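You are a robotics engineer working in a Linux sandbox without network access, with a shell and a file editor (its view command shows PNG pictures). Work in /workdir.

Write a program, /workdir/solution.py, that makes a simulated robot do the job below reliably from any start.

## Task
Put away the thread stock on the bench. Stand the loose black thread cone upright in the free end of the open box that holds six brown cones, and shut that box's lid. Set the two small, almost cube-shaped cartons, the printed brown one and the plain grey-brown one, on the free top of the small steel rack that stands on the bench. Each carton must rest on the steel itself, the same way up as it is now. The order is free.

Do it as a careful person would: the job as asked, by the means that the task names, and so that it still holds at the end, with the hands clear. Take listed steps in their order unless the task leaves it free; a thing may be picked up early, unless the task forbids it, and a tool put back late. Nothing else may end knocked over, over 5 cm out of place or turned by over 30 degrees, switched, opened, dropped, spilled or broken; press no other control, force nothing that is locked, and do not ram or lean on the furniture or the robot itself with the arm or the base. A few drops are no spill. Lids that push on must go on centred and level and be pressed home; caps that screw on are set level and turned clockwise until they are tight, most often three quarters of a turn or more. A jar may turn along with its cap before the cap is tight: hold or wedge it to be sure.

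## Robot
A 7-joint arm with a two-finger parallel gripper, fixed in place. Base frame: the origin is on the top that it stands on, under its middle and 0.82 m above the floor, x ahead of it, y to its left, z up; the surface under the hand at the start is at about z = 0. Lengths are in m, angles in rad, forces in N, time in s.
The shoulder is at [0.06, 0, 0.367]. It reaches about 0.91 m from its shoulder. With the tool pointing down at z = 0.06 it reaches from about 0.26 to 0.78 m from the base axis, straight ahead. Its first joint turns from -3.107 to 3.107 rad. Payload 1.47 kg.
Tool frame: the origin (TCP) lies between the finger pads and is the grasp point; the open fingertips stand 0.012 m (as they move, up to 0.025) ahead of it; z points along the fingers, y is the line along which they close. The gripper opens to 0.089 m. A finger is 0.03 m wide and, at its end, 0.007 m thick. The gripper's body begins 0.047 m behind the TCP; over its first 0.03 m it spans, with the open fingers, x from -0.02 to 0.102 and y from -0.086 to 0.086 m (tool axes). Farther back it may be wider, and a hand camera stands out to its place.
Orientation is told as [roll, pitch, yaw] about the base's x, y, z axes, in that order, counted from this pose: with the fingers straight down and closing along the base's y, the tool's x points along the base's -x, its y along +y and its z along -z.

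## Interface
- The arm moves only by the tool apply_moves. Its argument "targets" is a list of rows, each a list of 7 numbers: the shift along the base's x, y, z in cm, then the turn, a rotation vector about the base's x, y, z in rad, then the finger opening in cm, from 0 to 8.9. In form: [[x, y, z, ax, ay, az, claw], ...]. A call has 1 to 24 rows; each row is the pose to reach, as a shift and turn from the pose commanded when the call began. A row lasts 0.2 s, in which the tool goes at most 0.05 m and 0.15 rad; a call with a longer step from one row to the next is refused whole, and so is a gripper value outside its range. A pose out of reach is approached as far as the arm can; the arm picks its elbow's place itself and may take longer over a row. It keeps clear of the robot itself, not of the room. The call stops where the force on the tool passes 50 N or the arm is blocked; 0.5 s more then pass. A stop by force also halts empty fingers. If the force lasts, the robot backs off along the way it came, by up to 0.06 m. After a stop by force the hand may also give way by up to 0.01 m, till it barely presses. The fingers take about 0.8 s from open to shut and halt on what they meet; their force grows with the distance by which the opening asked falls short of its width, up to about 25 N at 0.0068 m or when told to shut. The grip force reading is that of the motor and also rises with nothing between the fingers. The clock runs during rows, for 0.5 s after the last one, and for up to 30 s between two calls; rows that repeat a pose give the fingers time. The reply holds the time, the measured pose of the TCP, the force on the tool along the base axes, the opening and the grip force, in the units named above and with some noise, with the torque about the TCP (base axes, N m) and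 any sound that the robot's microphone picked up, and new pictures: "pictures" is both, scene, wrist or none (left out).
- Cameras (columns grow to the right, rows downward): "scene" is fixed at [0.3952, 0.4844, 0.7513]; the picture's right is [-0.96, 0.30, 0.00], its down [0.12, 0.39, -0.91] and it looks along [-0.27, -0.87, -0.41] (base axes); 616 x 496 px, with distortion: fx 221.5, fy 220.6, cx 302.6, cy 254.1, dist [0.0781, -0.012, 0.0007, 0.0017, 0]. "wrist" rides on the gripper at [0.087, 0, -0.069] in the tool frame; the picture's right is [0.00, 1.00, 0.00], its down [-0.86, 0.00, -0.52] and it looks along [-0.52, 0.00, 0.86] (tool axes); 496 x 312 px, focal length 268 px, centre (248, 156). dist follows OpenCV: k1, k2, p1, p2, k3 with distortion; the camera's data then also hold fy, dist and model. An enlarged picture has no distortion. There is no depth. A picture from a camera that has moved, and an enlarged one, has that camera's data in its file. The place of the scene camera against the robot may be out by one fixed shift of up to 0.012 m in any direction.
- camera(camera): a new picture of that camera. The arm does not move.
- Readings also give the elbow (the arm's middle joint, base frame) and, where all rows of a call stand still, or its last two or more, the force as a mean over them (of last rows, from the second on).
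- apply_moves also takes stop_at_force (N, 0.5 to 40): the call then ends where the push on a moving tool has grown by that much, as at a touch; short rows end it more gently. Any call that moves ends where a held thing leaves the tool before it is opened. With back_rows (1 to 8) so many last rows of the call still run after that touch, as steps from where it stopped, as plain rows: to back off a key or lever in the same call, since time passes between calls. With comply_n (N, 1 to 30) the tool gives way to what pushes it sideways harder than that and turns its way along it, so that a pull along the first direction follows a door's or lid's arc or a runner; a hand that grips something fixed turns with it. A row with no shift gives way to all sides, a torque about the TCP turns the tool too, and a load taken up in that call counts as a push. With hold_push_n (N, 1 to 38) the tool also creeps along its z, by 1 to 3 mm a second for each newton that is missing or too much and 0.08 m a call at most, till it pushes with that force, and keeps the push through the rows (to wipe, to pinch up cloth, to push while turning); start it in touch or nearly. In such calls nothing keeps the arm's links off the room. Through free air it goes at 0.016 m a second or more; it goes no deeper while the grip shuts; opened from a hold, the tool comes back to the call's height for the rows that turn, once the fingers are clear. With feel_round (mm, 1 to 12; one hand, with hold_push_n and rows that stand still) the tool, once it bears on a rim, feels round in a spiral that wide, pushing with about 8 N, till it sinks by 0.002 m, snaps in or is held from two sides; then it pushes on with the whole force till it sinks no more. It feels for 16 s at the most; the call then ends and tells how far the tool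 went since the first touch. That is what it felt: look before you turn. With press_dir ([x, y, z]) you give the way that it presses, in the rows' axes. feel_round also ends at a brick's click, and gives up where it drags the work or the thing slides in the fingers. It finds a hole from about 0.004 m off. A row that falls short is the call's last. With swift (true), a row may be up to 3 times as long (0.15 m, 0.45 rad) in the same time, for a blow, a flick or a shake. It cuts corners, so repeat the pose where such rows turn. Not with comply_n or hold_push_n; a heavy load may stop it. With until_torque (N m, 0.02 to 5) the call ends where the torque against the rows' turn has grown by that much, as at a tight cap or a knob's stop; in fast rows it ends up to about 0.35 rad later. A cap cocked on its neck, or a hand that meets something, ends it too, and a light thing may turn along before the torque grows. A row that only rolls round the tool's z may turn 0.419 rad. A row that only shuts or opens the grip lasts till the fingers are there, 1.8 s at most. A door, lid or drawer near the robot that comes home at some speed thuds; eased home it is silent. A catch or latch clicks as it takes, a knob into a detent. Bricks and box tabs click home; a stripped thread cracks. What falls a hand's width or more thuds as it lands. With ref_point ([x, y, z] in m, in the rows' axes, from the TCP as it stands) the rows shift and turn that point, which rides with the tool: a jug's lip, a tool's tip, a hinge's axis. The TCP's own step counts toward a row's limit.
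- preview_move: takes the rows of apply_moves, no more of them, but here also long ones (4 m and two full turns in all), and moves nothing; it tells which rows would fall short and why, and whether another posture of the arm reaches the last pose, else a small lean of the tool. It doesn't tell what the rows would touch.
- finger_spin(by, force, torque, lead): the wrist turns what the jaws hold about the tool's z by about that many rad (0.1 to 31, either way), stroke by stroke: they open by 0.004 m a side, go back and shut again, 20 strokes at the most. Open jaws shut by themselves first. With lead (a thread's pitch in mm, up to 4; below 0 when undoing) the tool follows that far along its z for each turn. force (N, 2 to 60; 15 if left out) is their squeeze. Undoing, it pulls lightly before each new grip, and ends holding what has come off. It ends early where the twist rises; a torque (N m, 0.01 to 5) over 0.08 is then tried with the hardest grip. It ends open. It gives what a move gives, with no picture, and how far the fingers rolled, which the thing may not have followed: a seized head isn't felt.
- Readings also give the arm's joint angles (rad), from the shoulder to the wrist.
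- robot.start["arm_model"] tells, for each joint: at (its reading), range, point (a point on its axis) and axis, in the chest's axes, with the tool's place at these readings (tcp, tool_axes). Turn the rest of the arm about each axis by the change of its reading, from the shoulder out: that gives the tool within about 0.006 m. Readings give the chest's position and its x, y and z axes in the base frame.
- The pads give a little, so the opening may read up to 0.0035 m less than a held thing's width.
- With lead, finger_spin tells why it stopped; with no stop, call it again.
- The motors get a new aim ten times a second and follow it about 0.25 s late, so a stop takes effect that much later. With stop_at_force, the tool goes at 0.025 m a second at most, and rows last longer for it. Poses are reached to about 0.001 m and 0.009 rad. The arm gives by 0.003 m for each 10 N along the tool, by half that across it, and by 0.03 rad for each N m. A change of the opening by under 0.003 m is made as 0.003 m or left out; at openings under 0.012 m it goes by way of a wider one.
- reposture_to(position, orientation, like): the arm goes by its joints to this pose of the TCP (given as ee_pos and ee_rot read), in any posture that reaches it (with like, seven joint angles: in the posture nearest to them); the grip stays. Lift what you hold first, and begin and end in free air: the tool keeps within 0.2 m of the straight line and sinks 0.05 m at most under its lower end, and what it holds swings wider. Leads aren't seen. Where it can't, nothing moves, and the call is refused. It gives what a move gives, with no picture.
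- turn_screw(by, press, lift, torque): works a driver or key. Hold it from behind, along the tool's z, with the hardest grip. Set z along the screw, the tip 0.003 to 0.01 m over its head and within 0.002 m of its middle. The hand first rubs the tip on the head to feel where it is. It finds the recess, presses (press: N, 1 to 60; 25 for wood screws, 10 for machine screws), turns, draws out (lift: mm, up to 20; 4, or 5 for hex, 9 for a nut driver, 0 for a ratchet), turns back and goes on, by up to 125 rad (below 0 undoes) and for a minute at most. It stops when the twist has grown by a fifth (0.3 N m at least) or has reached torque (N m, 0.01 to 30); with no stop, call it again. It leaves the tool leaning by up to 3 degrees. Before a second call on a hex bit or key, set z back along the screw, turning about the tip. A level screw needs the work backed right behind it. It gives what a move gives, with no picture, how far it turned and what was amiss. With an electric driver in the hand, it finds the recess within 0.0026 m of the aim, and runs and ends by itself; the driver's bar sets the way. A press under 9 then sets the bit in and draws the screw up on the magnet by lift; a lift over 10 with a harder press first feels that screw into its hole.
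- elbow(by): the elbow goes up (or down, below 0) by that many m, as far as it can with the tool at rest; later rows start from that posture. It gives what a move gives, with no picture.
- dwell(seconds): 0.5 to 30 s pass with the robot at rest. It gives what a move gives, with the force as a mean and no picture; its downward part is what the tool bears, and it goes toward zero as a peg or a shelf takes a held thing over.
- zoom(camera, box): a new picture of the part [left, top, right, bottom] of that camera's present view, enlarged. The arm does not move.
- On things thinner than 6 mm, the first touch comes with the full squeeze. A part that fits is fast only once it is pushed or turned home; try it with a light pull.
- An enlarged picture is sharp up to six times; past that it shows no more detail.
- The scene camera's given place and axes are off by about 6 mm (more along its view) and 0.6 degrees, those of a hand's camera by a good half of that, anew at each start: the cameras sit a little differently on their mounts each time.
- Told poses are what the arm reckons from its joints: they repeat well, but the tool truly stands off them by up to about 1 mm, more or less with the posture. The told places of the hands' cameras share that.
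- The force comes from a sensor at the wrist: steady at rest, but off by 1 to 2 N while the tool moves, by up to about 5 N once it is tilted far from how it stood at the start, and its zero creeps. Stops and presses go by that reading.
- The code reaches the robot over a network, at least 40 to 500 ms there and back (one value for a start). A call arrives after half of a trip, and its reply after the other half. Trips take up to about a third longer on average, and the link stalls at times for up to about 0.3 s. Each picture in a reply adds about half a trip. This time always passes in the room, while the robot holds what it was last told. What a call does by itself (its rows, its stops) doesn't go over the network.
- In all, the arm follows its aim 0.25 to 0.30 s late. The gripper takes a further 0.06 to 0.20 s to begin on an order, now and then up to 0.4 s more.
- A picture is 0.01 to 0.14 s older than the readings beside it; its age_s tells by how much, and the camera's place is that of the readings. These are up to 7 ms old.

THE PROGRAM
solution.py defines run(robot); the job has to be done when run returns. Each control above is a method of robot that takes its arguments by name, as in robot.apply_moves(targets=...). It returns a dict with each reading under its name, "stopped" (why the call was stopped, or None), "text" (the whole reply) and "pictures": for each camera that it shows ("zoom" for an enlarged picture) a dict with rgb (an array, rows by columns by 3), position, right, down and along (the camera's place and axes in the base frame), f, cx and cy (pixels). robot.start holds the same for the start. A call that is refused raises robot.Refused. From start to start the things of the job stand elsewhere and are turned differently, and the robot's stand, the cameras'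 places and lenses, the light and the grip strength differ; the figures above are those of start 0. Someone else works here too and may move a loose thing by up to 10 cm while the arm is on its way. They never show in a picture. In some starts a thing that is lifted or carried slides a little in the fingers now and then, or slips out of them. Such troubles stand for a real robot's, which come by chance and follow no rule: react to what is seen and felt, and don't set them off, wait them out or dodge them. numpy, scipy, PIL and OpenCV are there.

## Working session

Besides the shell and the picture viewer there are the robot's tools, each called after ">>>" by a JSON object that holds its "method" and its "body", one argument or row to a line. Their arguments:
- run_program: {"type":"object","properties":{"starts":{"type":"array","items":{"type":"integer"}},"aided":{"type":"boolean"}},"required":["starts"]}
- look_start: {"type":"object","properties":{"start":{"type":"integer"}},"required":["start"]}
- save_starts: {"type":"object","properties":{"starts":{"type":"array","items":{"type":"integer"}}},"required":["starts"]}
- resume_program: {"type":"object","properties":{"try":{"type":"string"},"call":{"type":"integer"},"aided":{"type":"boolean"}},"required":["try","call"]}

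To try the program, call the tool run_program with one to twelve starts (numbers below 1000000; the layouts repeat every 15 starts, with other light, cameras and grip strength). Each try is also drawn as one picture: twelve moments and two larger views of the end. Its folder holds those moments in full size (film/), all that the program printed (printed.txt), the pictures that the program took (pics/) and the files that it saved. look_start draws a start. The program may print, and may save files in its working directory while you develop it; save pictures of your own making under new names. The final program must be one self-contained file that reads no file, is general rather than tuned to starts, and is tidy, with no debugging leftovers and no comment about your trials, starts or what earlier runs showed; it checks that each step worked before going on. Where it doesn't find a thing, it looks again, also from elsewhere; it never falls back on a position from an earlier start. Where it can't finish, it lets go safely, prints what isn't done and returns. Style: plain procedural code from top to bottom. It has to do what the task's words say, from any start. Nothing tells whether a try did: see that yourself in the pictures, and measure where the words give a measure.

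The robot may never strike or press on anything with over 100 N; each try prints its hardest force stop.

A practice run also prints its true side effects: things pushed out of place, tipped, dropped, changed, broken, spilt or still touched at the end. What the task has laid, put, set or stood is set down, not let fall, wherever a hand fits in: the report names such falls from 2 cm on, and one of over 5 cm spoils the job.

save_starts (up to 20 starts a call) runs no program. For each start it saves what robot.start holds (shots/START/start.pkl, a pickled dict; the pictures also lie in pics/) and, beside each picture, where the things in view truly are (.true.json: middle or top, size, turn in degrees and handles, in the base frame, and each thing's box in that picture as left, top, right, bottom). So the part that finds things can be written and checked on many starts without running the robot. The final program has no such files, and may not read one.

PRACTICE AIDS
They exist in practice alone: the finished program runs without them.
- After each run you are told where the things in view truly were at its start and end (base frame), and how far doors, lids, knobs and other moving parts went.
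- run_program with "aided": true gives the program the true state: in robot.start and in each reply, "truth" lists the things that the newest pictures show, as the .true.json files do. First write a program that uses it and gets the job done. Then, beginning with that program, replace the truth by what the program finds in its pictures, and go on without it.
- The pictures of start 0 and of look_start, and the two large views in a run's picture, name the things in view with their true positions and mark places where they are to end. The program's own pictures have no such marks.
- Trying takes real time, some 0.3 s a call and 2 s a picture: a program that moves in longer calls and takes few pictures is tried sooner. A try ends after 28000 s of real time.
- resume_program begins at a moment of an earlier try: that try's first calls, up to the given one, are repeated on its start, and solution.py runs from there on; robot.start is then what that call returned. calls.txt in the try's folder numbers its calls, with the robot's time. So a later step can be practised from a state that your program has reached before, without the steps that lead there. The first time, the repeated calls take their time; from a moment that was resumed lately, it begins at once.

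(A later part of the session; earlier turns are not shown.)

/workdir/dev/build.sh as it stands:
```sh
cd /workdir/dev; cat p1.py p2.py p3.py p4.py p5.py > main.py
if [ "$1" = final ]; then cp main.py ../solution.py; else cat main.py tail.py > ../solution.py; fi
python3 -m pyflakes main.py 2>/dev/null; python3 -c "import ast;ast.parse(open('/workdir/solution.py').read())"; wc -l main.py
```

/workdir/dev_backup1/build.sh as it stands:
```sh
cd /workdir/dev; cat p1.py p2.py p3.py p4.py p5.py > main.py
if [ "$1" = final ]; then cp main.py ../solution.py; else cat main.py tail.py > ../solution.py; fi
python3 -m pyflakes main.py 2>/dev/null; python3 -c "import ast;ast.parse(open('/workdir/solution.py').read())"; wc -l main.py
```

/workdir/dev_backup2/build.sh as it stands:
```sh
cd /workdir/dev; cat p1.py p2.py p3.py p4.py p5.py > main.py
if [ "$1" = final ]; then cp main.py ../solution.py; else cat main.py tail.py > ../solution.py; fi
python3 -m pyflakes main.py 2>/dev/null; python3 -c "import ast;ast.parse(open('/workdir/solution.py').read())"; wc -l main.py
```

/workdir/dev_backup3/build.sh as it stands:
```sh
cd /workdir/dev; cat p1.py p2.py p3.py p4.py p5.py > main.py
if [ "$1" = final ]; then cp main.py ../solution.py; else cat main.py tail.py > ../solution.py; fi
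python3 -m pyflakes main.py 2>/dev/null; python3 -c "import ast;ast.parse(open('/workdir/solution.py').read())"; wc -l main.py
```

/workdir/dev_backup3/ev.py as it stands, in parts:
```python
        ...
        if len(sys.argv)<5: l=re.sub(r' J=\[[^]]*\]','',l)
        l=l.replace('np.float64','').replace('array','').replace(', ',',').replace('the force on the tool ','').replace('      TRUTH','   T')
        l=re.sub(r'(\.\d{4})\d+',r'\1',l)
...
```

>>> {"method": "run_program", "body": {
  "starts": [100,101,102,103,104,105,106,107,108,109,110,112]
}}

```text
start 100: the program ran to its end; ended at 448 s after 201 calls; force stops 0; side effects: none; picture: runs/033_start100/film.png
truly, at the start (base frame, m): thread cone middle [0.55, -0.12, 0.042], turned 90.0 degrees; rack box 4 top [0.48, -0.27, 0.003], turned 90.0 degrees; lid middle [0.48, -0.337, 0.154], turned to 105.0 degrees (shut 0.0, open 130.0); Sitarvik thread box middle [0.155, -0.23, 0.05], turned -25.0 degrees; bench rack shelf top [0.112, -0.49, 0.27], turned 90.0 degrees; grey thread box middle [0.014, -0.217, 0.043], turned -4.0 degrees; thread cone middle [0.48, -0.295, 0.048], turned -122.0 degrees; thread cone middle [0.48, -0.247, 0.048], turned -85.0 degrees
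truly, at the end (base frame, m): lid middle [0.48, -0.265, 0.096], turned to -0.0 degrees (shut 0.0, open 130.0); Sitarvik thread box middle [0.126, -0.531, 0.32], turned -91.0 degrees; bench rack shelf top [0.112, -0.49, 0.27], turned 90.0 degrees; grey thread box middle [0.121, -0.409, 0.313], turned -1.0 degrees; lid middle [-0.046, -0.49, 0.366], turned to -0.0 degrees (shut 0.0, open 130.0); thread cone middle [-0.064, -0.39, 0.318], turned -143.0 degrees; Sitarvik box of orange thread middle [-0.041, -0.49, 0.318], turned -180.0 degrees; lid middle [-0.265, -0.49, 0.366], turned to -0.0 degrees (shut 0.0, open 130.0); Sitarvik box of blue thread middle [-0.26, -0.49, 0.318], turned -180.0 degrees
truly, parts that move: lid turns from 0 (shut) to 130 (open) degrees: 105 at the start, -0 to 105 on the way, -0 at the end; lid turns from 0 (shut) to 130 (open) degrees: 105 at the start, -0 to 105 on the way, -0 at the end; lid turns from 0 (shut) to 130 (open) degrees: -0 at the start, -0 to -0 on the way, -0 at the end; lid turns from 0 (shut) to 130 (open) degrees: -0 at the start, -0 to -0 on the way, -0 at the end; lid turns from 0 (shut) to 130 (open) degrees: -0 at the start, -0 to -0 on the way, -0 at the end; sample drawer slides from 0 (shut) to 320 (open) mm: 0 at the start, 0 to 0 on the way, 0 at the end; lid turns from 0 (shut) to 130 (open) degrees: -0 at the start, -0 to -0 on the way, -0 at the end; stationery drawer slides from 0 (shut) to 320 (open) mm: 0 at the start, 0 to 0 on the way, 0 at the end
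black cone: the black cone does not stand where it should
The job is done.

start 101: the program ran to its end; ended at 1003 s after 397 calls; force stops 0; side effects: none; picture: runs/033_start101/film.png
truly, at the start (base frame, m): thread cone middle [0.55, -0.12, 0.042], turned 90.0 degrees; rack box 4 top [0.48, -0.27, 0.003], turned 90.0 degrees; lid middle [0.48, -0.337, 0.154], turned to 105.0 degrees (shut 0.0, open 130.0); Sitarvik thread box middle [0.161, -0.218, 0.05], turned 176.0 degrees; bench rack shelf top [0.112, -0.49, 0.27], turned 90.0 degrees; grey thread box middle [0.04, -0.22, 0.043], turned 90.0 degrees; lid middle [-0.046, -0.49, 0.366], turned to -0.0 degrees (shut 0.0, open 130.0); Sitarvik box of orange thread middle [-0.041, -0.49, 0.318], turned -180.0 degrees; lid middle [-0.265, -0.49, 0.366], turned to -0.0 degrees (shut 0.0, open 130.0); Sitarvik box of blue thread middle [-0.26, -0.49, 0.318], turned -180.0 degrees
truly, at the end (base frame, m): lid middle [0.48, -0.265, 0.096], turned to -0.0 degrees (shut 0.0, open 130.0); Sitarvik thread box middle [0.123, -0.53, 0.32], turned 89.0 degrees; bench rack shelf top [0.112, -0.49, 0.27], turned 90.0 degrees; grey thread box middle [0.12, -0.408, 0.313], turned -1.0 degrees; lid middle [-0.046, -0.49, 0.366], turned to -0.0 degrees (shut 0.0, open 130.0); thread cone middle [-0.064, -0.39, 0.318], turned -143.0 degrees; Sitarvik box of orange thread middle [-0.041, -0.49, 0.318], turned -180.0 degrees; lid middle [-0.265, -0.49, 0.366], turned to -0.0 degrees (shut 0.0, open 130.0); Sitarvik box of blue thread middle [-0.26, -0.49, 0.318], turned -180.0 degrees
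truly, parts that move: lid turns from 0 (shut) to 130 (open) degrees: 105 at the start, -0 to 105 on the way, -0 at the end; lid turns from 0 (shut) to 130 (open) degrees: -0 at the start, -0 to -0 on the way, -0 at the end; lid turns from 0 (shut) to 130 (open) degrees: -0 at the start, -0 to -0 on the way, -0 at the end; lid turns from 0 (shut) to 130 (open) degrees: 105 at the start, -0 to 105 on the way, -0 at the end; lid turns from 0 (shut) to 130 (open) degrees: -0 at the start, -0 to -0 on the way, -0 at the end; lid turns from 0 (shut) to 130 (open) degrees: -0 at the start, -0 to -0 on the way, -0 at the end; sample drawer slides from 0 (shut) to 320 (open) mm: 0 at the start, 0 to 0 on the way, 0 at the end; lid turns from 0 (shut) to 130 (open) degrees: 105 at the start, 105 to 105 on the way, 105 at the end
black cone: the black cone is not between the fingers
black cone: the black cone is not between the fingers
printed brown carton: it does not stand where it should
printed brown carton: the printed brown carton is not between the fingers
printed brown carton: the printed brown carton is not between the fingers
plain grey carton: the plain grey carton is not between the fingers
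plain grey carton: stopped in row 6: the arm was blocked (arm near the robot's body); the commanded pose is now the measured one
plain grey carton: stopped in row 1: the arm was blocked (arm near the robot's body); the commanded pose is now the measured one
plain grey carton: stopped in row 2: the arm was blocked (arm near the robot's body); the commanded pose is now the measured one
plain grey carton: stopped in row 1: the arm was blocked (arm near the robot's body); the commanded pose is now the measured one
plain grey carton: stopped in row 3: the arm was blocked (arm near the robot's body); the commanded pose is now the measured one
plain grey carton: stopped in row 9: the arm was blocked (forearm on the robot's body); the commanded pose is now the measured one
The job is done.

start 102: the program ran to its end; ended at 436 s after 181 calls; force stops 0; side effects: none; picture: runs/033_start102/film.png
truly, at the start (base frame, m): thread cone middle [0.5, -0.12, 0.042], turned 90.0 degrees; rack box 4 top [0.43, -0.27, 0.003], turned 90.0 degrees; lid middle [0.43, -0.337, 0.154], turned to 105.0 degrees (shut 0.0, open 130.0); Sitarvik thread box middle [0.16, -0.22, 0.05], turned 90.0 degrees; bench rack shelf top [0.062, -0.49, 0.27], turned 90.0 degrees; grey thread box middle [0.004, -0.205, 0.043], turned 133.0 degrees
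truly, at the end (base frame, m): lid middle [0.43, -0.265, 0.096], turned to -0.0 degrees (shut 0.0, open 130.0); Sitarvik thread box middle [0.074, -0.53, 0.32], turned 90.0 degrees; bench rack shelf top [0.062, -0.49, 0.27], turned 90.0 degrees; grey thread box middle [0.069, -0.408, 0.313], turned -180.0 degrees; lid middle [-0.096, -0.49, 0.366], turned to -0.0 degrees (shut 0.0, open 130.0); Sitarvik box of orange thread middle [-0.091, -0.49, 0.318], turned 180.0 degrees; lid middle [-0.315, -0.49, 0.366], turned to -0.0 degrees (shut 0.0, open 130.0); Sitarvik box of blue thread middle [-0.31, -0.49, 0.318], turned -180.0 degrees
truly, parts that move: lid turns from 0 (shut) to 130 (open) degrees: 105 at the start, -0 to 105 on the way, -0 at the end; lid turns from 0 (shut) to 130 (open) degrees: 105 at the start, -0 to 105 on the way, -0 at the end; lid turns from 0 (shut) to 130 (open) degrees: -0 at the start, -0 to -0 on the way, -0 at the end; lid turns from 0 (shut) to 130 (open) degrees: -0 at the start, -0 to -0 on the way, -0 at the end; lid turns from 0 (shut) to 130 (open) degrees: -0 at the start, -0 to -0 on the way, -0 at the end; sample drawer slides from 0 (shut) to 320 (open) mm: 0 at the start, 0 to 0 on the way, 0 at the end; lid turns from 0 (shut) to 130 (open) degrees: -0 at the start, -0 to -0 on the way, -0 at the end; lid turns from 0 (shut) to 130 (open) degrees: -0 at the start, -0 to -0 on the way, -0 at the end
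The job is done.

start 103: the program ran to its end; ended at 380 s after 150 calls; force stops 0; side effects: none; picture: runs/033_start103/film.png
truly, at the start (base frame, m): thread cone middle [0.6, -0.12, 0.042], turned 90.0 degrees; rack box 4 top [0.53, -0.27, 0.003], turned 90.0 degrees; lid middle [0.53, -0.337, 0.154], turned to 105.0 degrees (shut 0.0, open 130.0); Sitarvik thread box middle [0.198, -0.224, 0.05], turned 6.0 degrees; bench rack shelf top [0.162, -0.49, 0.27], turned 90.0 degrees; grey thread box middle [0.09, -0.22, 0.043], turned 90.0 degrees; lid middle [0.004, -0.49, 0.366], turned to -0.0 degrees (shut 0.0, open 130.0); Sitarvik box of orange thread middle [0.009, -0.49, 0.318], turned -180.0 degrees
truly, at the end (base frame, m): lid middle [0.53, -0.265, 0.096], turned to -0.0 degrees (shut 0.0, open 130.0); Sitarvik thread box middle [0.175, -0.53, 0.32], turned 90.0 degrees; bench rack shelf top [0.162, -0.49, 0.27], turned 90.0 degrees; grey thread box middle [0.171, -0.409, 0.313], turned -180.0 degrees; lid middle [0.004, -0.49, 0.366], turned to -0.0 degrees (shut 0.0, open 130.0); Sitarvik box of orange thread middle [0.009, -0.49, 0.318], turned -180.0 degrees; lid middle [-0.215, -0.49, 0.366], turned to -0.0 degrees (shut 0.0, open 130.0); Sitarvik box of blue thread middle [-0.21, -0.49, 0.318], turned -180.0 degrees
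truly, parts that move: lid turns from 0 (shut) to 130 (open) degrees: 105 at the start, -0 to 105 on the way, -0 at the end; lid turns from 0 (shut) to 130 (open) degrees: -0 at the start, -0 to -0 on the way, -0 at the end; lid turns from 0 (shut) to 130 (open) degrees: -0 at the start, -0 to -0 on the way, -0 at the end; lid turns from 0 (shut) to 130 (open) degrees: -0 at the start, -0 to -0 on the way, -0 at the end; lid turns from 0 (shut) to 130 (open) degrees: 105 at the start, -0 to 105 on the way, -0 at the end; lid turns from 0 (shut) to 130 (open) degrees: -0 at the start, -0 to -0 on the way, -0 at the end; sample drawer slides from 0 (shut) to 320 (open) mm: 0 at the start, 0 to 0 on the way, 0 at the end; lid turns from 0 (shut) to 130 (open) degrees: -0 at the start, -0 to -0 on the way, -0 at the end
The job is done.

start 104: the program ran to its end; ended at 383 s after 158 calls; force stops 0; side effects: none; picture: runs/033_start104/film.png
truly, at the start (base frame, m): thread cone middle [0.55, -0.12, 0.042], turned 90.0 degrees; rack box 4 top [0.48, -0.27, 0.003], turned 90.0 degrees; lid middle [0.48, -0.337, 0.154], turned to 105.0 degrees (shut 0.0, open 130.0); Sitarvik thread box middle [0.228, -0.214, 0.05], turned -98.0 degrees; bench rack shelf top [0.112, -0.49, 0.27], turned 90.0 degrees; grey thread box middle [0.04, -0.22, 0.043], turned 90.0 degrees; thread cone middle [-0.064, -0.39, 0.318], turned -143.0 degrees; lid middle [-0.046, -0.49, 0.366], turned to -0.0 degrees (shut 0.0, open 130.0)
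truly, at the end (base frame, m): lid middle [0.48, -0.265, 0.096], turned to -0.0 degrees (shut 0.0, open 130.0); Sitarvik thread box middle [0.122, -0.529, 0.32], turned -90.0 degrees; bench rack shelf top [0.112, -0.49, 0.27], turned 90.0 degrees; grey thread box middle [0.121, -0.406, 0.313], turned 180.0 degrees; lid middle [-0.046, -0.49, 0.366], turned to -0.0 degrees (shut 0.0, open 130.0); Sitarvik box of orange thread middle [-0.041, -0.49, 0.318], turned -180.0 degrees; Sitarvik box of blue thread middle [-0.26, -0.49, 0.318], turned -180.0 degrees
truly, parts that move: lid turns from 0 (shut) to 130 (open) degrees: 105 at the start, -0 to 105 on the way, -0 at the end; lid turns from 0 (shut) to 130 (open) degrees: -0 at the start, -0 to -0 on the way, -0 at the end; lid turns from 0 (shut) to 130 (open) degrees: -0 at the start, -0 to -0 on the way, -0 at the end; lid turns from 0 (shut) to 130 (open) degrees: 105 at the start, -0 to 105 on the way, -0 at the end; lid turns from 0 (shut) to 130 (open) degrees: -0 at the start, -0 to -0 on the way, -0 at the end; lid turns from 0 (shut) to 130 (open) degrees: -0 at the start, -0 to -0 on the way, -0 at the end; lid turns from 0 (shut) to 130 (open) degrees: -0 at the start, -0 to -0 on the way, -0 at the end
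The job is done.

start 105: the program ran to its end; ended at 433 s after 197 calls; force stops 0; side effects: none; picture: runs/033_start105/film.png
truly, at the start (base frame, m): thread cone middle [0.55, -0.12, 0.042], turned 90.0 degrees; rack box 4 top [0.48, -0.27, 0.003], turned 90.0 degrees; lid middle [0.48, -0.337, 0.154], turned to 105.0 degrees (shut 0.0, open 130.0); Sitarvik thread box middle [0.163, -0.221, 0.05], turned 41.0 degrees; bench rack shelf top [0.112, -0.49, 0.27], turned 90.0 degrees; grey thread box middle [0.04, -0.22, 0.043], turned 90.0 degrees
truly, at the end (base frame, m): lid middle [0.48, -0.265, 0.096], turned to -0.0 degrees (shut 0.0, open 130.0); Sitarvik thread box middle [0.123, -0.53, 0.32], turned 90.0 degrees; bench rack shelf top [0.112, -0.49, 0.27], turned 90.0 degrees; grey thread box middle [0.122, -0.408, 0.313], turned -180.0 degrees; lid middle [-0.046, -0.49, 0.366], turned to -0.0 degrees (shut 0.0, open 130.0); Sitarvik box of orange thread middle [-0.041, -0.49, 0.318], turned -180.0 degrees; Sitarvik box of blue thread middle [-0.26, -0.49, 0.318], turned -180.0 degrees
truly, parts that move: lid turns from 0 (shut) to 130 (open) degrees: 105 at the start, -0 to 105 on the way, -0 at the end; lid turns from 0 (shut) to 130 (open) degrees: 105 at the start, -0 to 105 on the way, -0 at the end; lid turns from 0 (shut) to 130 (open) degrees: -0 at the start, -0 to -0 on the way, -0 at the end; lid turns from 0 (shut) to 130 (open) degrees: -0 at the start, -0 to -0 on the way, -0 at the end; lid turns from 0 (shut) to 130 (open) degrees: -0 at the start, -0 to -0 on the way, -0 at the end; sample drawer slides from 0 (shut) to 320 (open) mm: 0 at the start, 0 to 0 on the way, 0 at the end; lid turns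 from 0 (shut) to 130 (open) degrees: 105 at the start, 105 to 105 on the way, 105 at the end; lid turns from 0 (shut) to 130 (open) degrees: -0 at the start, -0 to -0 on the way, -0 at the end
The job is done.

start 106: the program ran to its end; ended at 615 s after 266 calls; force stops 0; side effects: none; picture: runs/033_start106/film.png
truly, at the start (base frame, m): thread cone middle [0.6, -0.12, 0.042], turned 90.0 degrees; rack box 4 top [0.53, -0.27, 0.003], turned 90.0 degrees; lid middle [0.53, -0.337, 0.154], turned to 105.0 degrees (shut 0.0, open 130.0); Sitarvik thread box middle [0.196, -0.233, 0.05], turned 5.0 degrees; bench rack shelf top [0.162, -0.49, 0.27], turned 90.0 degrees; grey thread box middle [0.072, -0.22, 0.043], turned 90.0 degrees; thread cone middle [-0.014, -0.39, 0.318], turned -143.0 degrees; lid middle [0.004, -0.49, 0.366], turned to -0.0 degrees (shut 0.0, open 130.0); Sitarvik box of orange thread middle [0.009, -0.49, 0.318], turned -180.0 degrees
truly, at the end (base frame, m): lid middle [0.53, -0.265, 0.096], turned to -0.0 degrees (shut 0.0, open 130.0); Sitarvik thread box middle [0.169, -0.528, 0.32], turned 89.0 degrees; bench rack shelf top [0.162, -0.49, 0.27], turned 90.0 degrees; grey thread box middle [0.169, -0.407, 0.313], turned 0.0 degrees; lid middle [0.004, -0.49, 0.366], turned to -0.0 degrees (shut 0.0, open 130.0); thread cone middle [-0.014, -0.39, 0.318], turned -143.0 degrees; Sitarvik box of orange thread middle [0.009, -0.49, 0.318], turned -180.0 degrees; Sitarvik box of blue thread middle [-0.21, -0.49, 0.318], turned -180.0 degrees
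truly, parts that move: lid turns from 0 (shut) to 130 (open) degrees: 105 at the start, -0 to 105 on the way, -0 at the end; lid turns from 0 (shut) to 130 (open) degrees: -0 at the start, -0 to -0 on the way, -0 at the end; lid turns from 0 (shut) to 130 (open) degrees: -0 at the start, -0 to -0 on the way, -0 at the end; lid turns from 0 (shut) to 130 (open) degrees: 105 at the start, -0 to 105 on the way, -0 at the end; lid turns from 0 (shut) to 130 (open) degrees: -0 at the start, -0 to -0 on the way, -0 at the end; lid turns from 0 (shut) to 130 (open) degrees: -0 at the start, -0 to -0 on the way, -0 at the end; sample drawer slides from 0 (shut) to 320 (open) mm: 0 at the start, 0 to 0 on the way, 0 at the end; lid turns from 0 (shut) to 130 (open) degrees: -0 at the start, -0 to -0 on the way, -0 at the end
black cone: the black cone is not between the fingers
plain grey carton: stopped in row 9: the arm was blocked (arm near the robot's body); the commanded pose is now the measured one
plain grey carton: stopped in row 3: the arm was blocked (arm near the robot's body); the commanded pose is now the measured one
plain grey carton: stopped in row 3: the arm was blocked (arm near the robot's body); the commanded pose is now the measured one
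plain grey carton: stopped in row 5: the arm was blocked (arm near the robot's body); the commanded pose is now the measured one
plain grey carton: stopped in row 3: the arm was blocked (forearm on the robot's body); the commanded pose is now the measured one
plain grey carton: stopped in row 8: the arm was blocked (arm near the robot's body); the commanded pose is now the measured one
plain grey carton: the arm fell short
The job is done.

start 107: the program ran to its end; ended at 370 s after 147 calls; force stops 0; side effects: none; picture: runs/033_start107/film.png
truly, at the start (base frame, m): thread cone middle [0.55, -0.12, 0.042], turned 90.0 degrees; rack box 4 top [0.48, -0.27, 0.003], turned 90.0 degrees; lid middle [0.48, -0.337, 0.154], turned to 105.0 degrees (shut 0.0, open 130.0); Sitarvik thread box middle [0.183, -0.22, 0.05], turned 102.0 degrees; bench rack shelf top [0.112, -0.49, 0.27], turned 90.0 degrees; grey thread box middle [0.04, -0.22, 0.043], turned 90.0 degrees; lid middle [-0.046, -0.49, 0.366], turned to -0.0 degrees (shut 0.0, open 130.0); Sitarvik box of orange thread middle [-0.041, -0.49, 0.318], turned -180.0 degrees; lid middle [-0.265, -0.49, 0.366], turned to -0.0 degrees (shut 0.0, open 130.0); thread cone middle [-0.283, -0.39, 0.318], turned -143.0 degrees; Sitarvik box of blue thread middle [-0.26, -0.49, 0.318], turned -180.0 degrees
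truly, at the end (base frame, m): lid middle [0.48, -0.265, 0.096], turned to -0.0 degrees (shut 0.0, open 130.0); Sitarvik thread box middle [0.123, -0.53, 0.32], turned 90.0 degrees; bench rack shelf top [0.112, -0.49, 0.27], turned 90.0 degrees; grey thread box middle [0.118, -0.408, 0.313], turned 0.0 degrees; lid middle [-0.046, -0.49, 0.366], turned to -0.0 degrees (shut 0.0, open 130.0); Sitarvik box of orange thread middle [-0.041, -0.49, 0.318], turned -180.0 degrees; lid middle [-0.265, -0.49, 0.366], turned to -0.0 degrees (shut 0.0, open 130.0); Sitarvik box of blue thread middle [-0.26, -0.49, 0.318], turned -180.0 degrees
truly, parts that move: lid turns from 0 (shut) to 130 (open) degrees: 105 at the start, -0 to 105 on the way, -0 at the end; lid turns from 0 (shut) to 130 (open) degrees: -0 at the start, -0 to -0 on the way, -0 at the end; lid turns from 0 (shut) to 130 (open) degrees: -0 at the start, -0 to -0 on the way, -0 at the end; lid turns from 0 (shut) to 130 (open) degrees: -0 at the start, -0 to -0 on the way, -0 at the end; lid turns from 0 (shut) to 130 (open) degrees: 105 at the start, -0 to 105 on the way, -0 at the end; lid turns from 0 (shut) to 130 (open) degrees: -0 at the start, -0 to -0 on the way, -0 at the end; lid turns from 0 (shut) to 130 (open) degrees: -0 at the start, -0 to -0 on the way, -0 at the end; sample drawer slides from 0 (shut) to 320 (open) mm: 0 at the start, 0 to 0 on the way, 0 at the end
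The job is done.

start 108: the program ran to its end; ended at 345 s after 130 calls; force stops 0; side effects: none; picture: runs/033_start108/film.png
truly, at the start (base frame, m): thread cone middle [0.12, 0.75, 0.042], turned 180.0 degrees; rack box 4 top [0.27, 0.68, 0.003], turned 180.0 degrees; lid middle [0.337, 0.68, 0.154], turned to 105.0 degrees (shut 0.0, open 130.0); Sitarvik thread box middle [0.22, 0.41, 0.05], turned 180.0 degrees; bench rack shelf top [0.49, 0.312, 0.27], turned 180.0 degrees; grey thread box middle [0.205, 0.272, 0.043], turned 149.0 degrees; thread cone middle [0.39, 0.136, 0.318], turned -53.0 degrees; lid middle [0.49, 0.153, 0.366], turned to -0.0 degrees (shut 0.0, open 130.0); Sitarvik box of orange thread middle [0.49, 0.159, 0.318], turned -90.0 degrees
truly, at the end (base frame, m): lid middle [0.265, 0.68, 0.096], turned to -0.0 degrees (shut 0.0, open 130.0); Sitarvik thread box middle [0.528, 0.323, 0.32], turned -180.0 degrees; bench rack shelf top [0.49, 0.312, 0.27], turned 180.0 degrees; grey thread box middle [0.406, 0.319, 0.313], turned 90.0 degrees; lid middle [0.49, 0.153, 0.366], turned to -0.0 degrees (shut 0.0, open 130.0); Sitarvik box of orange thread middle [0.49, 0.159, 0.318], turned -90.0 degrees; lid middle [0.49, -0.066, 0.366], turned to -0.0 degrees (shut 0.0, open 130.0); Sitarvik box of blue thread middle [0.49, -0.06, 0.318], turned -90.0 degrees
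truly, parts that move: lid turns from 0 (shut) to 130 (open) degrees: 105 at the start, 105 to 105 on the way, 105 at the end; lid turns from 0 (shut) to 130 (open) degrees: -0 at the start, -0 to -0 on the way, -0 at the end; lid turns from 0 (shut) to 130 (open) degrees: -0 at the start, -0 to -0 on the way, -0 at the end; lid turns from 0 (shut) to 130 (open) degrees: -0 at the start, -0 to -0 on the way, -0 at the end; lid turns from 0 (shut) to 130 (open) degrees: 105 at the start, -0 to 105 on the way, -0 at the end; lid turns from 0 (shut) to 130 (open) degrees: -0 at the start, -0 to -0 on the way, -0 at the end; lid turns from 0 (shut) to 130 (open) degrees: -0 at the start, -0 to -0 on the way, -0 at the end; lid turns from 0 (shut) to 130 (open) degrees: -0 at the start, -0 to -0 on the way, -0 at the end
The job is done.

start 109: the program ran to its end; ended at 399 s after 169 calls; force stops 0; side effects: none; picture: runs/033_start109/film.png
truly, at the start (base frame, m): thread cone middle [0.12, 0.75, 0.042], turned 180.0 degrees; rack box 4 top [0.27, 0.68, 0.003], turned 180.0 degrees; lid middle [0.337, 0.68, 0.154], turned to 105.0 degrees (shut 0.0, open 130.0); Sitarvik thread box middle [0.22, 0.41, 0.05], turned 180.0 degrees; bench rack shelf top [0.49, 0.312, 0.27], turned 180.0 degrees; grey thread box middle [0.204, 0.276, 0.043], turned 155.0 degrees; thread cone middle [0.39, 0.136, 0.318], turned -53.0 degrees; lid middle [0.49, 0.153, 0.366], turned to -0.0 degrees (shut 0.0, open 130.0); Sitarvik box of orange thread middle [0.49, 0.159, 0.318], turned -90.0 degrees; thread cone middle [0.39, -0.083, 0.318], turned -53.0 degrees; lid middle [0.49, -0.066, 0.366], turned to -0.0 degrees (shut 0.0, open 130.0)
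truly, at the end (base frame, m): lid middle [0.265, 0.68, 0.096], turned to -0.0 degrees (shut 0.0, open 130.0); Sitarvik thread box middle [0.529, 0.322, 0.32], turned 180.0 degrees; bench rack shelf top [0.49, 0.312, 0.27], turned 180.0 degrees; grey thread box middle [0.407, 0.323, 0.313], turned 90.0 degrees; lid middle [0.49, 0.153, 0.366], turned to -0.0 degrees (shut 0.0, open 130.0); Sitarvik box of orange thread middle [0.49, 0.159, 0.318], turned -90.0 degrees; lid middle [0.49, -0.066, 0.366], turned to -0.0 degrees (shut 0.0, open 130.0); Sitarvik box of blue thread middle [0.49, -0.06, 0.318], turned -90.0 degrees
truly, parts that move: lid turns from 0 (shut) to 130 (open) degrees: 105 at the start, -0 to 105 on the way, -0 at the end; lid turns from 0 (shut) to 130 (open) degrees: -0 at the start, -0 to -0 on the way, -0 at the end; lid turns from 0 (shut) to 130 (open) degrees: -0 at the start, -0 to -0 on the way, -0 at the end; lid turns from 0 (shut) to 130 (open) degrees: -0 at the start, -0 to -0 on the way, -0 at the end; lid turns from 0 (shut) to 130 (open) degrees: 105 at the start, -0 to 105 on the way, -0 at the end; lid turns from 0 (shut) to 130 (open) degrees: -0 at the start, -0 to -0 on the way, -0 at the end; lid turns from 0 (shut) to 130 (open) degrees: -0 at the start, -0 to -0 on the way, -0 at the end
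black cone: the black cone does not stand where it should
The job is done.

start 110: the program ran to its end; ended at 360 s after 154 calls; force stops 0; side effects: none; picture: runs/033_start110/film.png
truly, at the start (base frame, m): thread cone middle [0.55, -0.12, 0.042], turned 90.0 degrees; rack box 4 top [0.48, -0.27, 0.003], turned 90.0 degrees; lid middle [0.48, -0.337, 0.154], turned to 105.0 degrees (shut 0.0, open 130.0); Sitarvik thread box middle [0.225, -0.217, 0.05], turned 127.0 degrees; bench rack shelf top [0.112, -0.49, 0.27], turned 90.0 degrees; grey thread box middle [0.04, -0.22, 0.043], turned 90.0 degrees; lid middle [-0.046, -0.49, 0.366], turned to -0.0 degrees (shut 0.0, open 130.0); Sitarvik box of orange thread middle [-0.041, -0.49, 0.318], turned -180.0 degrees
truly, at the end (base frame, m): lid middle [0.48, -0.265, 0.096], turned to -0.0 degrees (shut 0.0, open 130.0); Sitarvik thread box middle [0.123, -0.528, 0.32], turned 90.0 degrees; bench rack shelf top [0.112, -0.49, 0.27], turned 90.0 degrees; grey thread box middle [0.123, -0.405, 0.313], turned -180.0 degrees; lid middle [-0.046, -0.49, 0.366], turned to -0.0 degrees (shut 0.0, open 130.0); Sitarvik box of orange thread middle [-0.041, -0.49, 0.318], turned -180.0 degrees; lid middle [-0.265, -0.49, 0.366], turned to -0.0 degrees (shut 0.0, open 130.0); Sitarvik box of blue thread middle [-0.26, -0.49, 0.318], turned -180.0 degrees
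truly, parts that move: lid turns from 0 (shut) to 130 (open) degrees: 105 at the start, -0 to 105 on the way, -0 at the end; lid turns from 0 (shut) to 130 (open) degrees: -0 at the start, -0 to -0 on the way, -0 at the end; lid turns from 0 (shut) to 130 (open) degrees: -0 at the start, -0 to -0 on the way, -0 at the end; lid turns from 0 (shut) to 130 (open) degrees: 105 at the start, -0 to 105 on the way, -0 at the end; lid turns from 0 (shut) to 130 (open) degrees: -0 at the start, -0 to -0 on the way, -0 at the end; lid turns from 0 (shut) to 130 (open) degrees: -0 at the start, -0 to -0 on the way, -0 at the end; lid turns from 0 (shut) to 130 (open) degrees: -0 at the start, -0 to -0 on the way, -0 at the end; sample drawer slides from 0 (shut) to 320 (open) mm: 0 at the start, 0 to 0 on the way, 0 at the end
The job is done.

start 112: the program ran to its end; ended at 233 s after 132 calls; force stops 0; side effects: none; picture: runs/033_start112/film.png
truly, at the start (base frame, m): thread cone middle [0.12, 0.25, 0.042], turned 180.0 degrees; rack box 4 top [0.27, 0.18, 0.003], turned 180.0 degrees; lid middle [0.337, 0.18, 0.154], turned to 105.0 degrees (shut 0.0, open 130.0); Sitarvik thread box middle [0.224, -0.097, 0.05], turned 74.0 degrees; bench rack shelf top [0.49, -0.188, 0.27], turned 180.0 degrees; grey thread box middle [0.21, -0.24, 0.043], turned 171.0 degrees
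truly, at the end (base frame, m): thread cone middle [0.12, 0.25, 0.042], turned 180.0 degrees; rack box 4 top [0.27, 0.18, 0.003], turned 180.0 degrees; lid middle [0.337, 0.18, 0.154], turned to 105.0 degrees (shut 0.0, open 130.0); Sitarvik thread box middle [0.224, -0.097, 0.05], turned 74.0 degrees; bench rack shelf top [0.49, -0.188, 0.27], turned 180.0 degrees; grey thread box middle [0.21, -0.24, 0.043], turned 171.0 degrees
truly, parts that move: lid turns from 0 (shut) to 130 (open) degrees: 105 at the start, 105 to 105 on the way, 105 at the end; lid turns from 0 (shut) to 130 (open) degrees: 105 at the start, 105 to 105 on the way, 105 at the end; lid turns from 0 (shut) to 130 (open) degrees: -0 at the start, -0 to -0 on the way, -0 at the end; lid turns from 0 (shut) to 130 (open) degrees: -0 at the start, -0 to -0 on the way, -0 at the end
black cone: there is no clear way
black cone: there is no clear way
black cone: there is no clear way
black cone: there is no clear way
black cone: there is no clear way
black cone: there is no clear way
black cone: there is no clear way
black cone: there is no clear way
printed brown carton: there is no clear way
printed brown carton: there is no clear way
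printed brown carton: there is no clear way
printed brown carton: the printed brown carton was not found
printed brown carton: the printed brown carton was not found
printed brown carton: the printed brown carton was not found
printed brown carton: the printed brown carton was not found
printed brown carton: the printed brown carton was not found
plain grey carton: the plain grey carton was not found
plain grey carton: the plain grey carton was not found
plain grey carton: the plain grey carton was not found
plain grey carton: the plain grey carton was not found
plain grey carton: the plain grey carton was not found
plain grey carton: the plain grey carton was not found
plain grey carton: the plain grey carton was not found
plain grey carton: the plain grey carton was not found
Not done: black cone, lid, printed brown carton, plain grey carton
```

```bash
cd /workdir/dev; sh build.sh; cat ../runs/033_start106/calls.txt | sed -n '1,3p;175,200p' | cut -c1-200
```

```text
1529 main.py
1 2.2 s apply_moves
2 4.8 s apply_moves
3 7.0 s apply_moves
175 418.2 s apply_moves
176 422.4 s apply_moves
177 423.9 s reposture_to
178 424.8 s apply_moves
179 426.8 s apply_moves
180 427.9 s reposture_to
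181 428.8 s apply_moves
182 430.8 s apply_moves
183 431.6 s apply_moves
184 433.7 s apply_moves
185 434.5 s apply_moves
186 436.4 s apply_moves
187 437.2 s apply_moves
188 439.1 s apply_moves
189 439.9 s apply_moves
190 446.2 s apply_moves
191 451.0 s apply_moves
192 452.4 s reposture_to
193 457.5 s apply_moves
194 459.6 s apply_moves
195 464.6 s apply_moves
196 466.7 s apply_moves
197 468.8 s apply_moves
198 473.6 s apply_moves
199 475.3 s reposture_to
200 476.1 s apply_moves
```

>>> {"method": "run_program", "body": {
  "starts": [112,106,101],
  "aided": true
}}

```text
start 112: the program ran to its end; ended at 439 s after 174 calls; force stops 0; side effects: none; picture: runs/034_start112/film.png
truly, at the start (base frame, m): thread cone middle [0.12, 0.25, 0.042], turned 180.0 degrees; rack box 4 top [0.27, 0.18, 0.003], turned 180.0 degrees; lid middle [0.337, 0.18, 0.154], turned to 105.0 degrees (shut 0.0, open 130.0); Sitarvik thread box middle [0.224, -0.097, 0.05], turned 74.0 degrees; bench rack shelf top [0.49, -0.188, 0.27], turned 180.0 degrees; grey thread box middle [0.21, -0.24, 0.043], turned 171.0 degrees
truly, at the end (base frame, m): lid middle [0.265, 0.18, 0.096], turned to -0.0 degrees (shut 0.0, open 130.0); Sitarvik thread box middle [0.407, -0.181, 0.32], turned -1.0 degrees; bench rack shelf top [0.49, -0.188, 0.27], turned 180.0 degrees; grey thread box middle [0.529, -0.179, 0.313], turned 89.0 degrees; lid middle [0.49, -0.347, 0.366], turned to -0.0 degrees (shut 0.0, open 130.0); Sitarvik box of orange thread middle [0.49, -0.341, 0.318], turned -90.0 degrees; lid middle [0.49, -0.566, 0.366], turned to -0.0 degrees (shut 0.0, open 130.0); Sitarvik box of blue thread middle [0.49, -0.56, 0.318], turned -90.0 degrees
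truly, parts that move: lid turns from 0 (shut) to 130 (open) degrees: 105 at the start, -0 to 105 on the way, -0 at the end; lid turns from 0 (shut) to 130 (open) degrees: 105 at the start, -0 to 105 on the way, -0 at the end; lid turns from 0 (shut) to 130 (open) degrees: -0 at the start, -0 to -0 on the way, -0 at the end; lid turns from 0 (shut) to 130 (open) degrees: -0 at the start, -0 to -0 on the way, -0 at the end; lid turns from 0 (shut) to 130 (open) degrees: -0 at the start, -0 to -0 on the way, -0 at the end; lid turns from 0 (shut) to 130 (open) degrees: -0 at the start, -0 to -0 on the way, -0 at the end; lid turns from 0 (shut) to 130 (open) degrees: -0 at the start, -0 to -0 on the way, -0 at the end; lid turns from 0 (shut) to 130 (open) degrees: -0 at the start, -0 to -0 on the way, -0 at the end
The job is done.

start 106: the program ran to its end; ended at 794 s after 318 calls; force stops 0; side effects: none; picture: runs/034_start106/film.png
truly, at the start (base frame, m): thread cone middle [0.6, -0.12, 0.042], turned 90.0 degrees; rack box 4 top [0.53, -0.27, 0.003], turned 90.0 degrees; lid middle [0.53, -0.337, 0.154], turned to 105.0 degrees (shut 0.0, open 130.0); Sitarvik thread box middle [0.196, -0.233, 0.05], turned 5.0 degrees; bench rack shelf top [0.162, -0.49, 0.27], turned 90.0 degrees; grey thread box middle [0.072, -0.22, 0.043], turned 90.0 degrees; thread cone middle [-0.014, -0.39, 0.318], turned -143.0 degrees; lid middle [0.004, -0.49, 0.366], turned to -0.0 degrees (shut 0.0, open 130.0); Sitarvik box of orange thread middle [0.009, -0.49, 0.318], turned -180.0 degrees
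truly, at the end (base frame, m): lid middle [0.53, -0.265, 0.096], turned to -0.0 degrees (shut 0.0, open 130.0); Sitarvik thread box middle [0.169, -0.529, 0.32], turned 89.0 degrees; bench rack shelf top [0.162, -0.49, 0.27], turned 90.0 degrees; grey thread box middle [0.064, -0.27, 0.043], turned 90.0 degrees; thread cone middle [-0.014, -0.39, 0.318], turned -143.0 degrees; lid middle [0.004, -0.49, 0.366], turned to -0.0 degrees (shut 0.0, open 130.0); Sitarvik box of orange thread middle [0.009, -0.49, 0.318], turned -180.0 degrees; lid middle [-0.215, -0.49, 0.366], turned to -0.0 degrees (shut 0.0, open 130.0); Sitarvik box of blue thread middle [-0.21, -0.49, 0.318], turned -180.0 degrees; lid middle [-0.15, -0.215, 0.116], turned to -0.0 degrees (shut 0.0, open 130.0); lid middle [-0.189, -0.492, 0.195], turned to -0.0 degrees (shut 0.0, open 130.0)
truly, parts that move: lid turns from 0 (shut) to 130 (open) degrees: 105 at the start, -0 to 105 on the way, -0 at the end; lid turns from 0 (shut) to 130 (open) degrees: -0 at the start, -0 to -0 on the way, -0 at the end; lid turns from 0 (shut) to 130 (open) degrees: -0 at the start, -0 to -0 on the way, -0 at the end; lid turns from 0 (shut) to 130 (open) degrees: 105 at the start, -0 to 105 on the way, -0 at the end; lid turns from 0 (shut) to 130 (open) degrees: -0 at the start, -0 to -0 on the way, -0 at the end; lid turns from 0 (shut) to 130 (open) degrees: -0 at the start, -0 to -0 on the way, -0 at the end; lid turns from 0 (shut) to 130 (open) degrees: -0 at the start, -0 to -0 on the way, -0 at the end; lid turns from 0 (shut) to 130 (open) degrees: -0 at the start, -0 to -0 on the way, -0 at the end
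plain grey carton: it does not stand where it should
plain grey carton: it does not stand where it should
plain grey carton: it does not stand where it should
plain grey carton: it does not stand where it should
plain grey carton: it does not stand where it should
plain grey carton: it does not stand where it should
plain grey carton: it does not stand where it should
plain grey carton: the arm fell short
Not done: plain grey carton

start 101: the program ran to its end; ended at 586 s after 230 calls; force stops 0; side effects: none; picture: runs/034_start101/film.png
truly, at the start (base frame, m): thread cone middle [0.55, -0.12, 0.042], turned 90.0 degrees; rack box 4 top [0.48, -0.27, 0.003], turned 90.0 degrees; lid middle [0.48, -0.337, 0.154], turned to 105.0 degrees (shut 0.0, open 130.0); Sitarvik thread box middle [0.161, -0.218, 0.05], turned 176.0 degrees; bench rack shelf top [0.112, -0.49, 0.27], turned 90.0 degrees; grey thread box middle [0.04, -0.22, 0.043], turned 90.0 degrees; lid middle [-0.046, -0.49, 0.366], turned to -0.0 degrees (shut 0.0, open 130.0); Sitarvik box of orange thread middle [-0.041, -0.49, 0.318], turned -180.0 degrees; lid middle [-0.265, -0.49, 0.366], turned to -0.0 degrees (shut 0.0, open 130.0); Sitarvik box of blue thread middle [-0.26, -0.49, 0.318], turned -180.0 degrees
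truly, at the end (base frame, m): lid middle [0.48, -0.265, 0.096], turned to -0.0 degrees (shut 0.0, open 130.0); Sitarvik thread box middle [0.12, -0.529, 0.32], turned 90.0 degrees; bench rack shelf top [0.112, -0.49, 0.27], turned 90.0 degrees; grey thread box middle [0.122, -0.408, 0.313], turned 180.0 degrees; lid middle [-0.046, -0.49, 0.366], turned to -0.0 degrees (shut 0.0, open 130.0); thread cone middle [-0.064, -0.39, 0.318], turned -143.0 degrees; Sitarvik box of orange thread middle [-0.041, -0.49, 0.318], turned -180.0 degrees; lid middle [-0.265, -0.49, 0.366], turned to -0.0 degrees (shut 0.0, open 130.0); Sitarvik box of blue thread middle [-0.26, -0.49, 0.318], turned -180.0 degrees
truly, parts that move: lid turns from 0 (shut) to 130 (open) degrees: 105 at the start, -0 to 105 on the way, -0 at the end; lid turns from 0 (shut) to 130 (open) degrees: -0 at the start, -0 to -0 on the way, -0 at the end; lid turns from 0 (shut) to 130 (open) degrees: -0 at the start, -0 to -0 on the way, -0 at the end; lid turns from 0 (shut) to 130 (open) degrees: 105 at the start, -0 to 105 on the way, -0 at the end; lid turns from 0 (shut) to 130 (open) degrees: -0 at the start, -0 to -0 on the way, -0 at the end; lid turns from 0 (shut) to 130 (open) degrees: -0 at the start, -0 to -0 on the way, -0 at the end; lid turns from 0 (shut) to 130 (open) degrees: -0 at the start, -0 to -0 on the way, -0 at the end; sample drawer slides from 0 (shut) to 320 (open) mm: 0 at the start, 0 to 0 on the way, 0 at the end
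black cone: the black cone is not between the fingers
plain grey carton: the plain grey carton is not between the fingers
The job is done.
```

```bash
cd /workdir; n=$(grep -n "plain grey carton: it does not" runs/034_start106/log.txt | head -1 | cut -d: -f1); tail -n +$((n-8)) runs/034_start106/log.txt | grep -v "^  \[\|route" | cut -c1-250 | sed 's/np.float64//g; s/array//g' | head -50; ls runs/033_start112/pics | head -5;  ls runs/033_start112/pics | wc -l
```

```text
> confirm_outline (0.6s) ({'score': 0.7570916414260864, 'top': ([ 0.0719, -0.2188,  0.081 ]), 'angle': (-1.5835298641951803)}, ([-0.   , -0.001,  0.   ]))
      TRUTH grey thread box ([0.064, -0.27, 0.043], 90.0, 0, None)
> confirm_outline SETBACK it does not stand where it should
plain grey carton: it does not stand where it should
> find_things (0.4s) (6, ([-0.0006,  0.0025,  0.0048,  0.0064,  0.0003, -0.0002]), {'plain grey carton': {'score': 1.1414728462696075, 'top': ([ 0.0628, -0.2682,  0.081 ]), 'angle': (1.5795229730548725)}, 'other cones': [([ 0
> plan_carton (3.3s) ('plain grey carton', (-0.0125), '[ 0.0627 -0.2582  0.06  ] head=-89 lean=-0.00 J=[0.   0.02 0.  ]', ([ 0.0003,  0.04  , -0.    ]), ([ 0.,  0., -0.]))
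> confirm_outline (0.5s) ({'score': 0.5590346455574036, 'top': ([ 0.0632, -0.2687,  0.081 ]), 'angle': (1.5580627893946173)}, ([ 0.0005, -0.0005,  0.    ]))
> confirm_outline SETBACK it does not stand where it should
plain grey carton: it does not stand where it should
> find_things (0.3s) (5, ([-0.0006,  0.0025,  0.0048,  0.0064,  0.0003, -0.0002]), {'plain grey carton': {'score': 1.1047284305095673, 'top': ([ 0.0636, -0.2686,  0.081 ]), 'angle': (-1.5969762655748114)}, 'other cones': [([ 
> plan_carton (3.4s) ('plain grey carton', (-0.0124), '[ 0.0638 -0.2586  0.06  ] head=-92 lean=-0.00 J=[-0.02  0.02  0.05]', ([ 0.0003,  0.04  , -0.    ]), ([ 0.,  0., -0.]))
> confirm_outline (0.6s) ({'score': 0.5595302581787109, 'top': ([ 0.0631, -0.2681,  0.081 ]), 'angle': (-1.5922565104551516)}, ([-0.0005,  0.0005,  0.    ]))
> confirm_outline SETBACK it does not stand where it should
plain grey carton: it does not stand where it should
> find_things (0.3s) (6, ([-0.0006,  0.0025,  0.0048,  0.0064,  0.0003, -0.0002]), {'plain grey carton': {'score': 1.1128592193126678, 'top': ([ 0.0631, -0.2684,  0.081 ]), 'angle': (1.5795229730548725)}, 'other cones': [([ 0
> plan_carton (3.5s) ('plain grey carton', (-0.0124), '[ 0.063  -0.2584  0.06  ] head=-89 lean=-0.00 J=[0.   0.02 0.  ]', ([ 0.0003,  0.04  , -0.    ]), ([ 0.,  0., -0.]))
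> confirm_outline (0.6s) ({'score': 0.5639523267745972, 'top': ([ 0.0631, -0.2684,  0.081 ]), 'angle': (1.5493361431346457)}, ([-0.,  0.,  0.]))
> confirm_outline SETBACK it does not stand where it should
plain grey carton: it does not stand where it should
> find_things (0.4s) (5, ([-0.0006,  0.0025,  0.0048,  0.0064,  0.0003, -0.0002]), {'plain grey carton': {'score': 1.1363602578639984, 'top': ([ 0.0626, -0.2678,  0.081 ]), 'angle': (-1.5707963267948966)}, 'other cones': [([ 
> plan_carton (4.5s) ('plain grey carton', (-0.0126), '[ 0.0626 -0.2578  0.06  ] head=-90 lean=-0.00 J=[0.01 0.02 0.  ]', ([ 0.0003,  0.04  , -0.    ]), ([ 0.,  0., -0.]))
> confirm_outline (0.6s) ({'score': 0.56290602684021, 'top': ([ 0.0632, -0.2683,  0.081 ]), 'angle': (-1.58352986419518)}, ([ 0.0005, -0.0005,  0.    ]))
> confirm_outline SETBACK it does not stand where it should
plain grey carton: it does not stand where it should
> find_things (0.4s) (6, ([-0.0006,  0.0025,  0.0048,  0.0064,  0.0003, -0.0002]), {'plain grey carton': {'score': 1.0541214346885681, 'top': ([ 0.0628, -0.2686,  0.081 ]), 'angle': (1.570796326794901)}, 'other cones': [([ 0.
> plan_carton (3.6s) ('plain grey carton', (-0.0124), '[ 0.0628 -0.2586  0.06  ] head=-90 lean=-0.00 J=[0.02 0.02 0.  ]', ([ 0.0003,  0.04  , -0.    ]), ([ 0.,  0., -0.]))
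> confirm_outline (0.7s) ({'score': 0.5611133575439453, 'top': ([ 0.0628, -0.2686,  0.081 ]), 'angle': (1.549336143134646)}, ([0., 0., 0.]))
> confirm_outline SETBACK it does not stand where it should
plain grey carton: it does not stand where it should
> find_things (0.3s) (5, ([-0.0006,  0.0025,  0.0048,  0.0064,  0.0003, -0.0002]), {'plain grey carton': {'score': 1.0754960477352142, 'top': ([ 0.064, -0.268,  0.081]), 'angle': (-1.5882496193148399)}, 'other cones': [([ 0.7
> plan_carton (3.5s) ('plain grey carton', (-0.0125), '[ 0.0641 -0.258   0.06  ] head=-91 lean=-0.00 J=[0.01 0.02 0.03]', ([ 0.0003,  0.04  , -0.    ]), ([ 0.,  0., -0.]))
> confirm_outline (0.6s) ({'score': 0.5570202469825745, 'top': ([ 0.0635, -0.2685,  0.081 ]), 'angle': (-1.58352986419518)}, ([-0.0005, -0.0005,  0.    ]))
> confirm_outline SETBACK it does not stand where it should
plain grey carton: it does not stand where it should
> find_things (0.3s) (6, ([-0.0006,  0.0025,  0.0048,  0.0064,  0.0003, -0.0002]), {'plain grey carton': {'score': 1.0643144249916077, 'top': ([ 0.0648, -0.2684,  0.081 ]), 'angle': (-1.6057029118347832)}, 'other cones': [([ 
> plan_carton (3.2s) ('plain grey carton', (-0.0107), '[ 0.0648 -0.2684  0.06  ] head=88 lean=-0.00 J=[ 0.    0.03 -3.09]', ([ 0.,  0., -0.]), ([ 0.,  0., -0.]))
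plain grey carton: the arm fell short
Not done: plain grey carton
000_scene.json
000_scene.png
000_wrist.json
000_wrist.png
011_wrist.json
44
```

```bash
cd /workdir; grep -n -B3 "confirm_outline SETBACK" runs/034_start106/log.txt | sed -n 6,10p | cut -c1-150; ls runs/034_start106/pics | tail -30 | tr '\n' ' '; cat runs/034_start106/pics/$(ls runs/034_start106/pics | grep json | tail -1) | head -c 700; sed -n 1,30p dev/d9.py
```

```text
248-> confirm_outline (0.5s) ({'score': 0.5590346455574036, 'top': array([ 0.0632, -0.2687,  0.081 ]), 'angle': np.float64(1.5580627893946173)}, array
249-  [157] t=388.8 pos=[0.0632, -0.2186, 0.1345] rot=[-0.001, 0.002, 1.552] F=[0.3, -0.6, 0.4] w=0.0888 g=0.1 J=[-1.567, -0.445, 0.017, 3.128, 0.021,
250-  [158] t=389.6 pos=[0.0632, -0.2188, 0.1347] rot=[-0.001, 0.002, 1.552] F=[0.4, -0.6, 0.3] w=0.0888 g=0.0 J=[-1.567, -0.447, 0.017, 3.128, 0.021,
251:> confirm_outline SETBACK it does not stand where it should
--
303_wrist.json 303_wrist.png 305_wrist.json 305_wrist.png 313_wrist.json 313_wrist.png 315_wrist.json 315_wrist.png 318_wrist.json 318_wrist.png 320_wrist.json 320_wrist.png 323_wrist.json 323_wrist.png 330_wrist.json 330_wrist.png 332_wrist.json 332_wrist.png 340_wrist.json 340_wrist.png 342_wrist.json 342_wrist.png 345_wrist.json 345_wrist.png 347_wrist.json 347_wrist.png 350_wrist.json 350_wrist.png 353_wrist.json 353_wrist.png {"position": [-0.0327, -0.3891, 0.5196], "right": [0.2274, 0.9614, 0.1551], "down": [0.9636, -0.2451, 0.1067], "along": [0.1406, 0.1252, -0.9821], "f": 267.8, "cx": 248.0, "cy": 156.0, "age_s": 0.102}import sys; sys.path.insert(0,'dev')
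from d2 import *
np.set_printoptions(precision=3,suppress=True,linewidth=200)
def true_scene(s):
    T=truth(s); lid=T['lid']; ax=np.array(lid['axis']); fr=np.cross(M.UP,ax)
    box=dict(top=M.at_height(np.array(lid['pivot'])+fr*0.053,M.BOX_RIM),angle=M.heading_of(ax),front=fr,free_way=-ax,free_span=(0.023,0.126),lid=np.radians(105))
    c=M.at_height(T['thread cone']['centre'],0.083)
    sc={'box':box,M.CONE:{'top':c},'rack':dict(top=np.array(T['bench rack shelf']['top']),angle=M.heading_of(fr),front=fr,open_way=ax),
        'other cones':[M.at_height(c+ax*.11-fr*.04,.107),M.at_height(c+ax*.12-fr*.12,.107)],'clutter':np.zeros(M.ROOM['shape'],np.float32)}
    for n,tn,off in zip(M.CARTONS,('Sitarvik thread box','grey thread box'),(90,0)):
        sc[n]=dict(top=M.at_height(T[tn]['centre'],M.CARTONS[n]['height']-M.TOP_SAG),angle=np.radians(T[tn]['yaw']+off))
    green=box['top']-ax*0.677+fr*0.05
    M.paint(M.ROOM,sc['clutter'],M.at_height(green,.13),box['angle'],(0.26,0.125),lambda o:0.13)
    return sc
def P(p): return f"{p[0]} head={np.degrees(M.heading_of(p[1][:, 0])):.0f} lean={M.lean_of(p):.2f} J={M.posture(p)[4:].round(2)}"
if __name__=='__main__':
  for s in range(15):
    job={'scene':true_scene(s),'failed poses':[]}; print('==',s)
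    if s in(0,1,3,7,12):
        t=time.time(); g=M.plan_cone(job); F=M.obstacles(job['scene'],M.CONE); r,p=M.plan_cone_place(job,F,M.lean_of(g))
        print(' cone',P(g),M.clearance(F,M.hand_points(.064),g),'| place',round(r,4),P(p),M.clearance(F,M.hand_points(.052),p),round(time.time()-t,1))
        t=time.time(); L=M.plan_lid_sweep(job); print(' lid',P(L[1]),L[-1][0],round(time.time()-t,1))
    for n in M.CARTONS:
        t=time.time(); r,g=M.plan_carton(job,n); print(' ',n[:5],round(r,4),P(g),M.clearance(M.obstacles(job['scene'],n),M.hand_points(M.carton_opening(n)),g),round(M.apart(g[0],job['scene'][n]['top']),3),round(time.time()-t,1))
```

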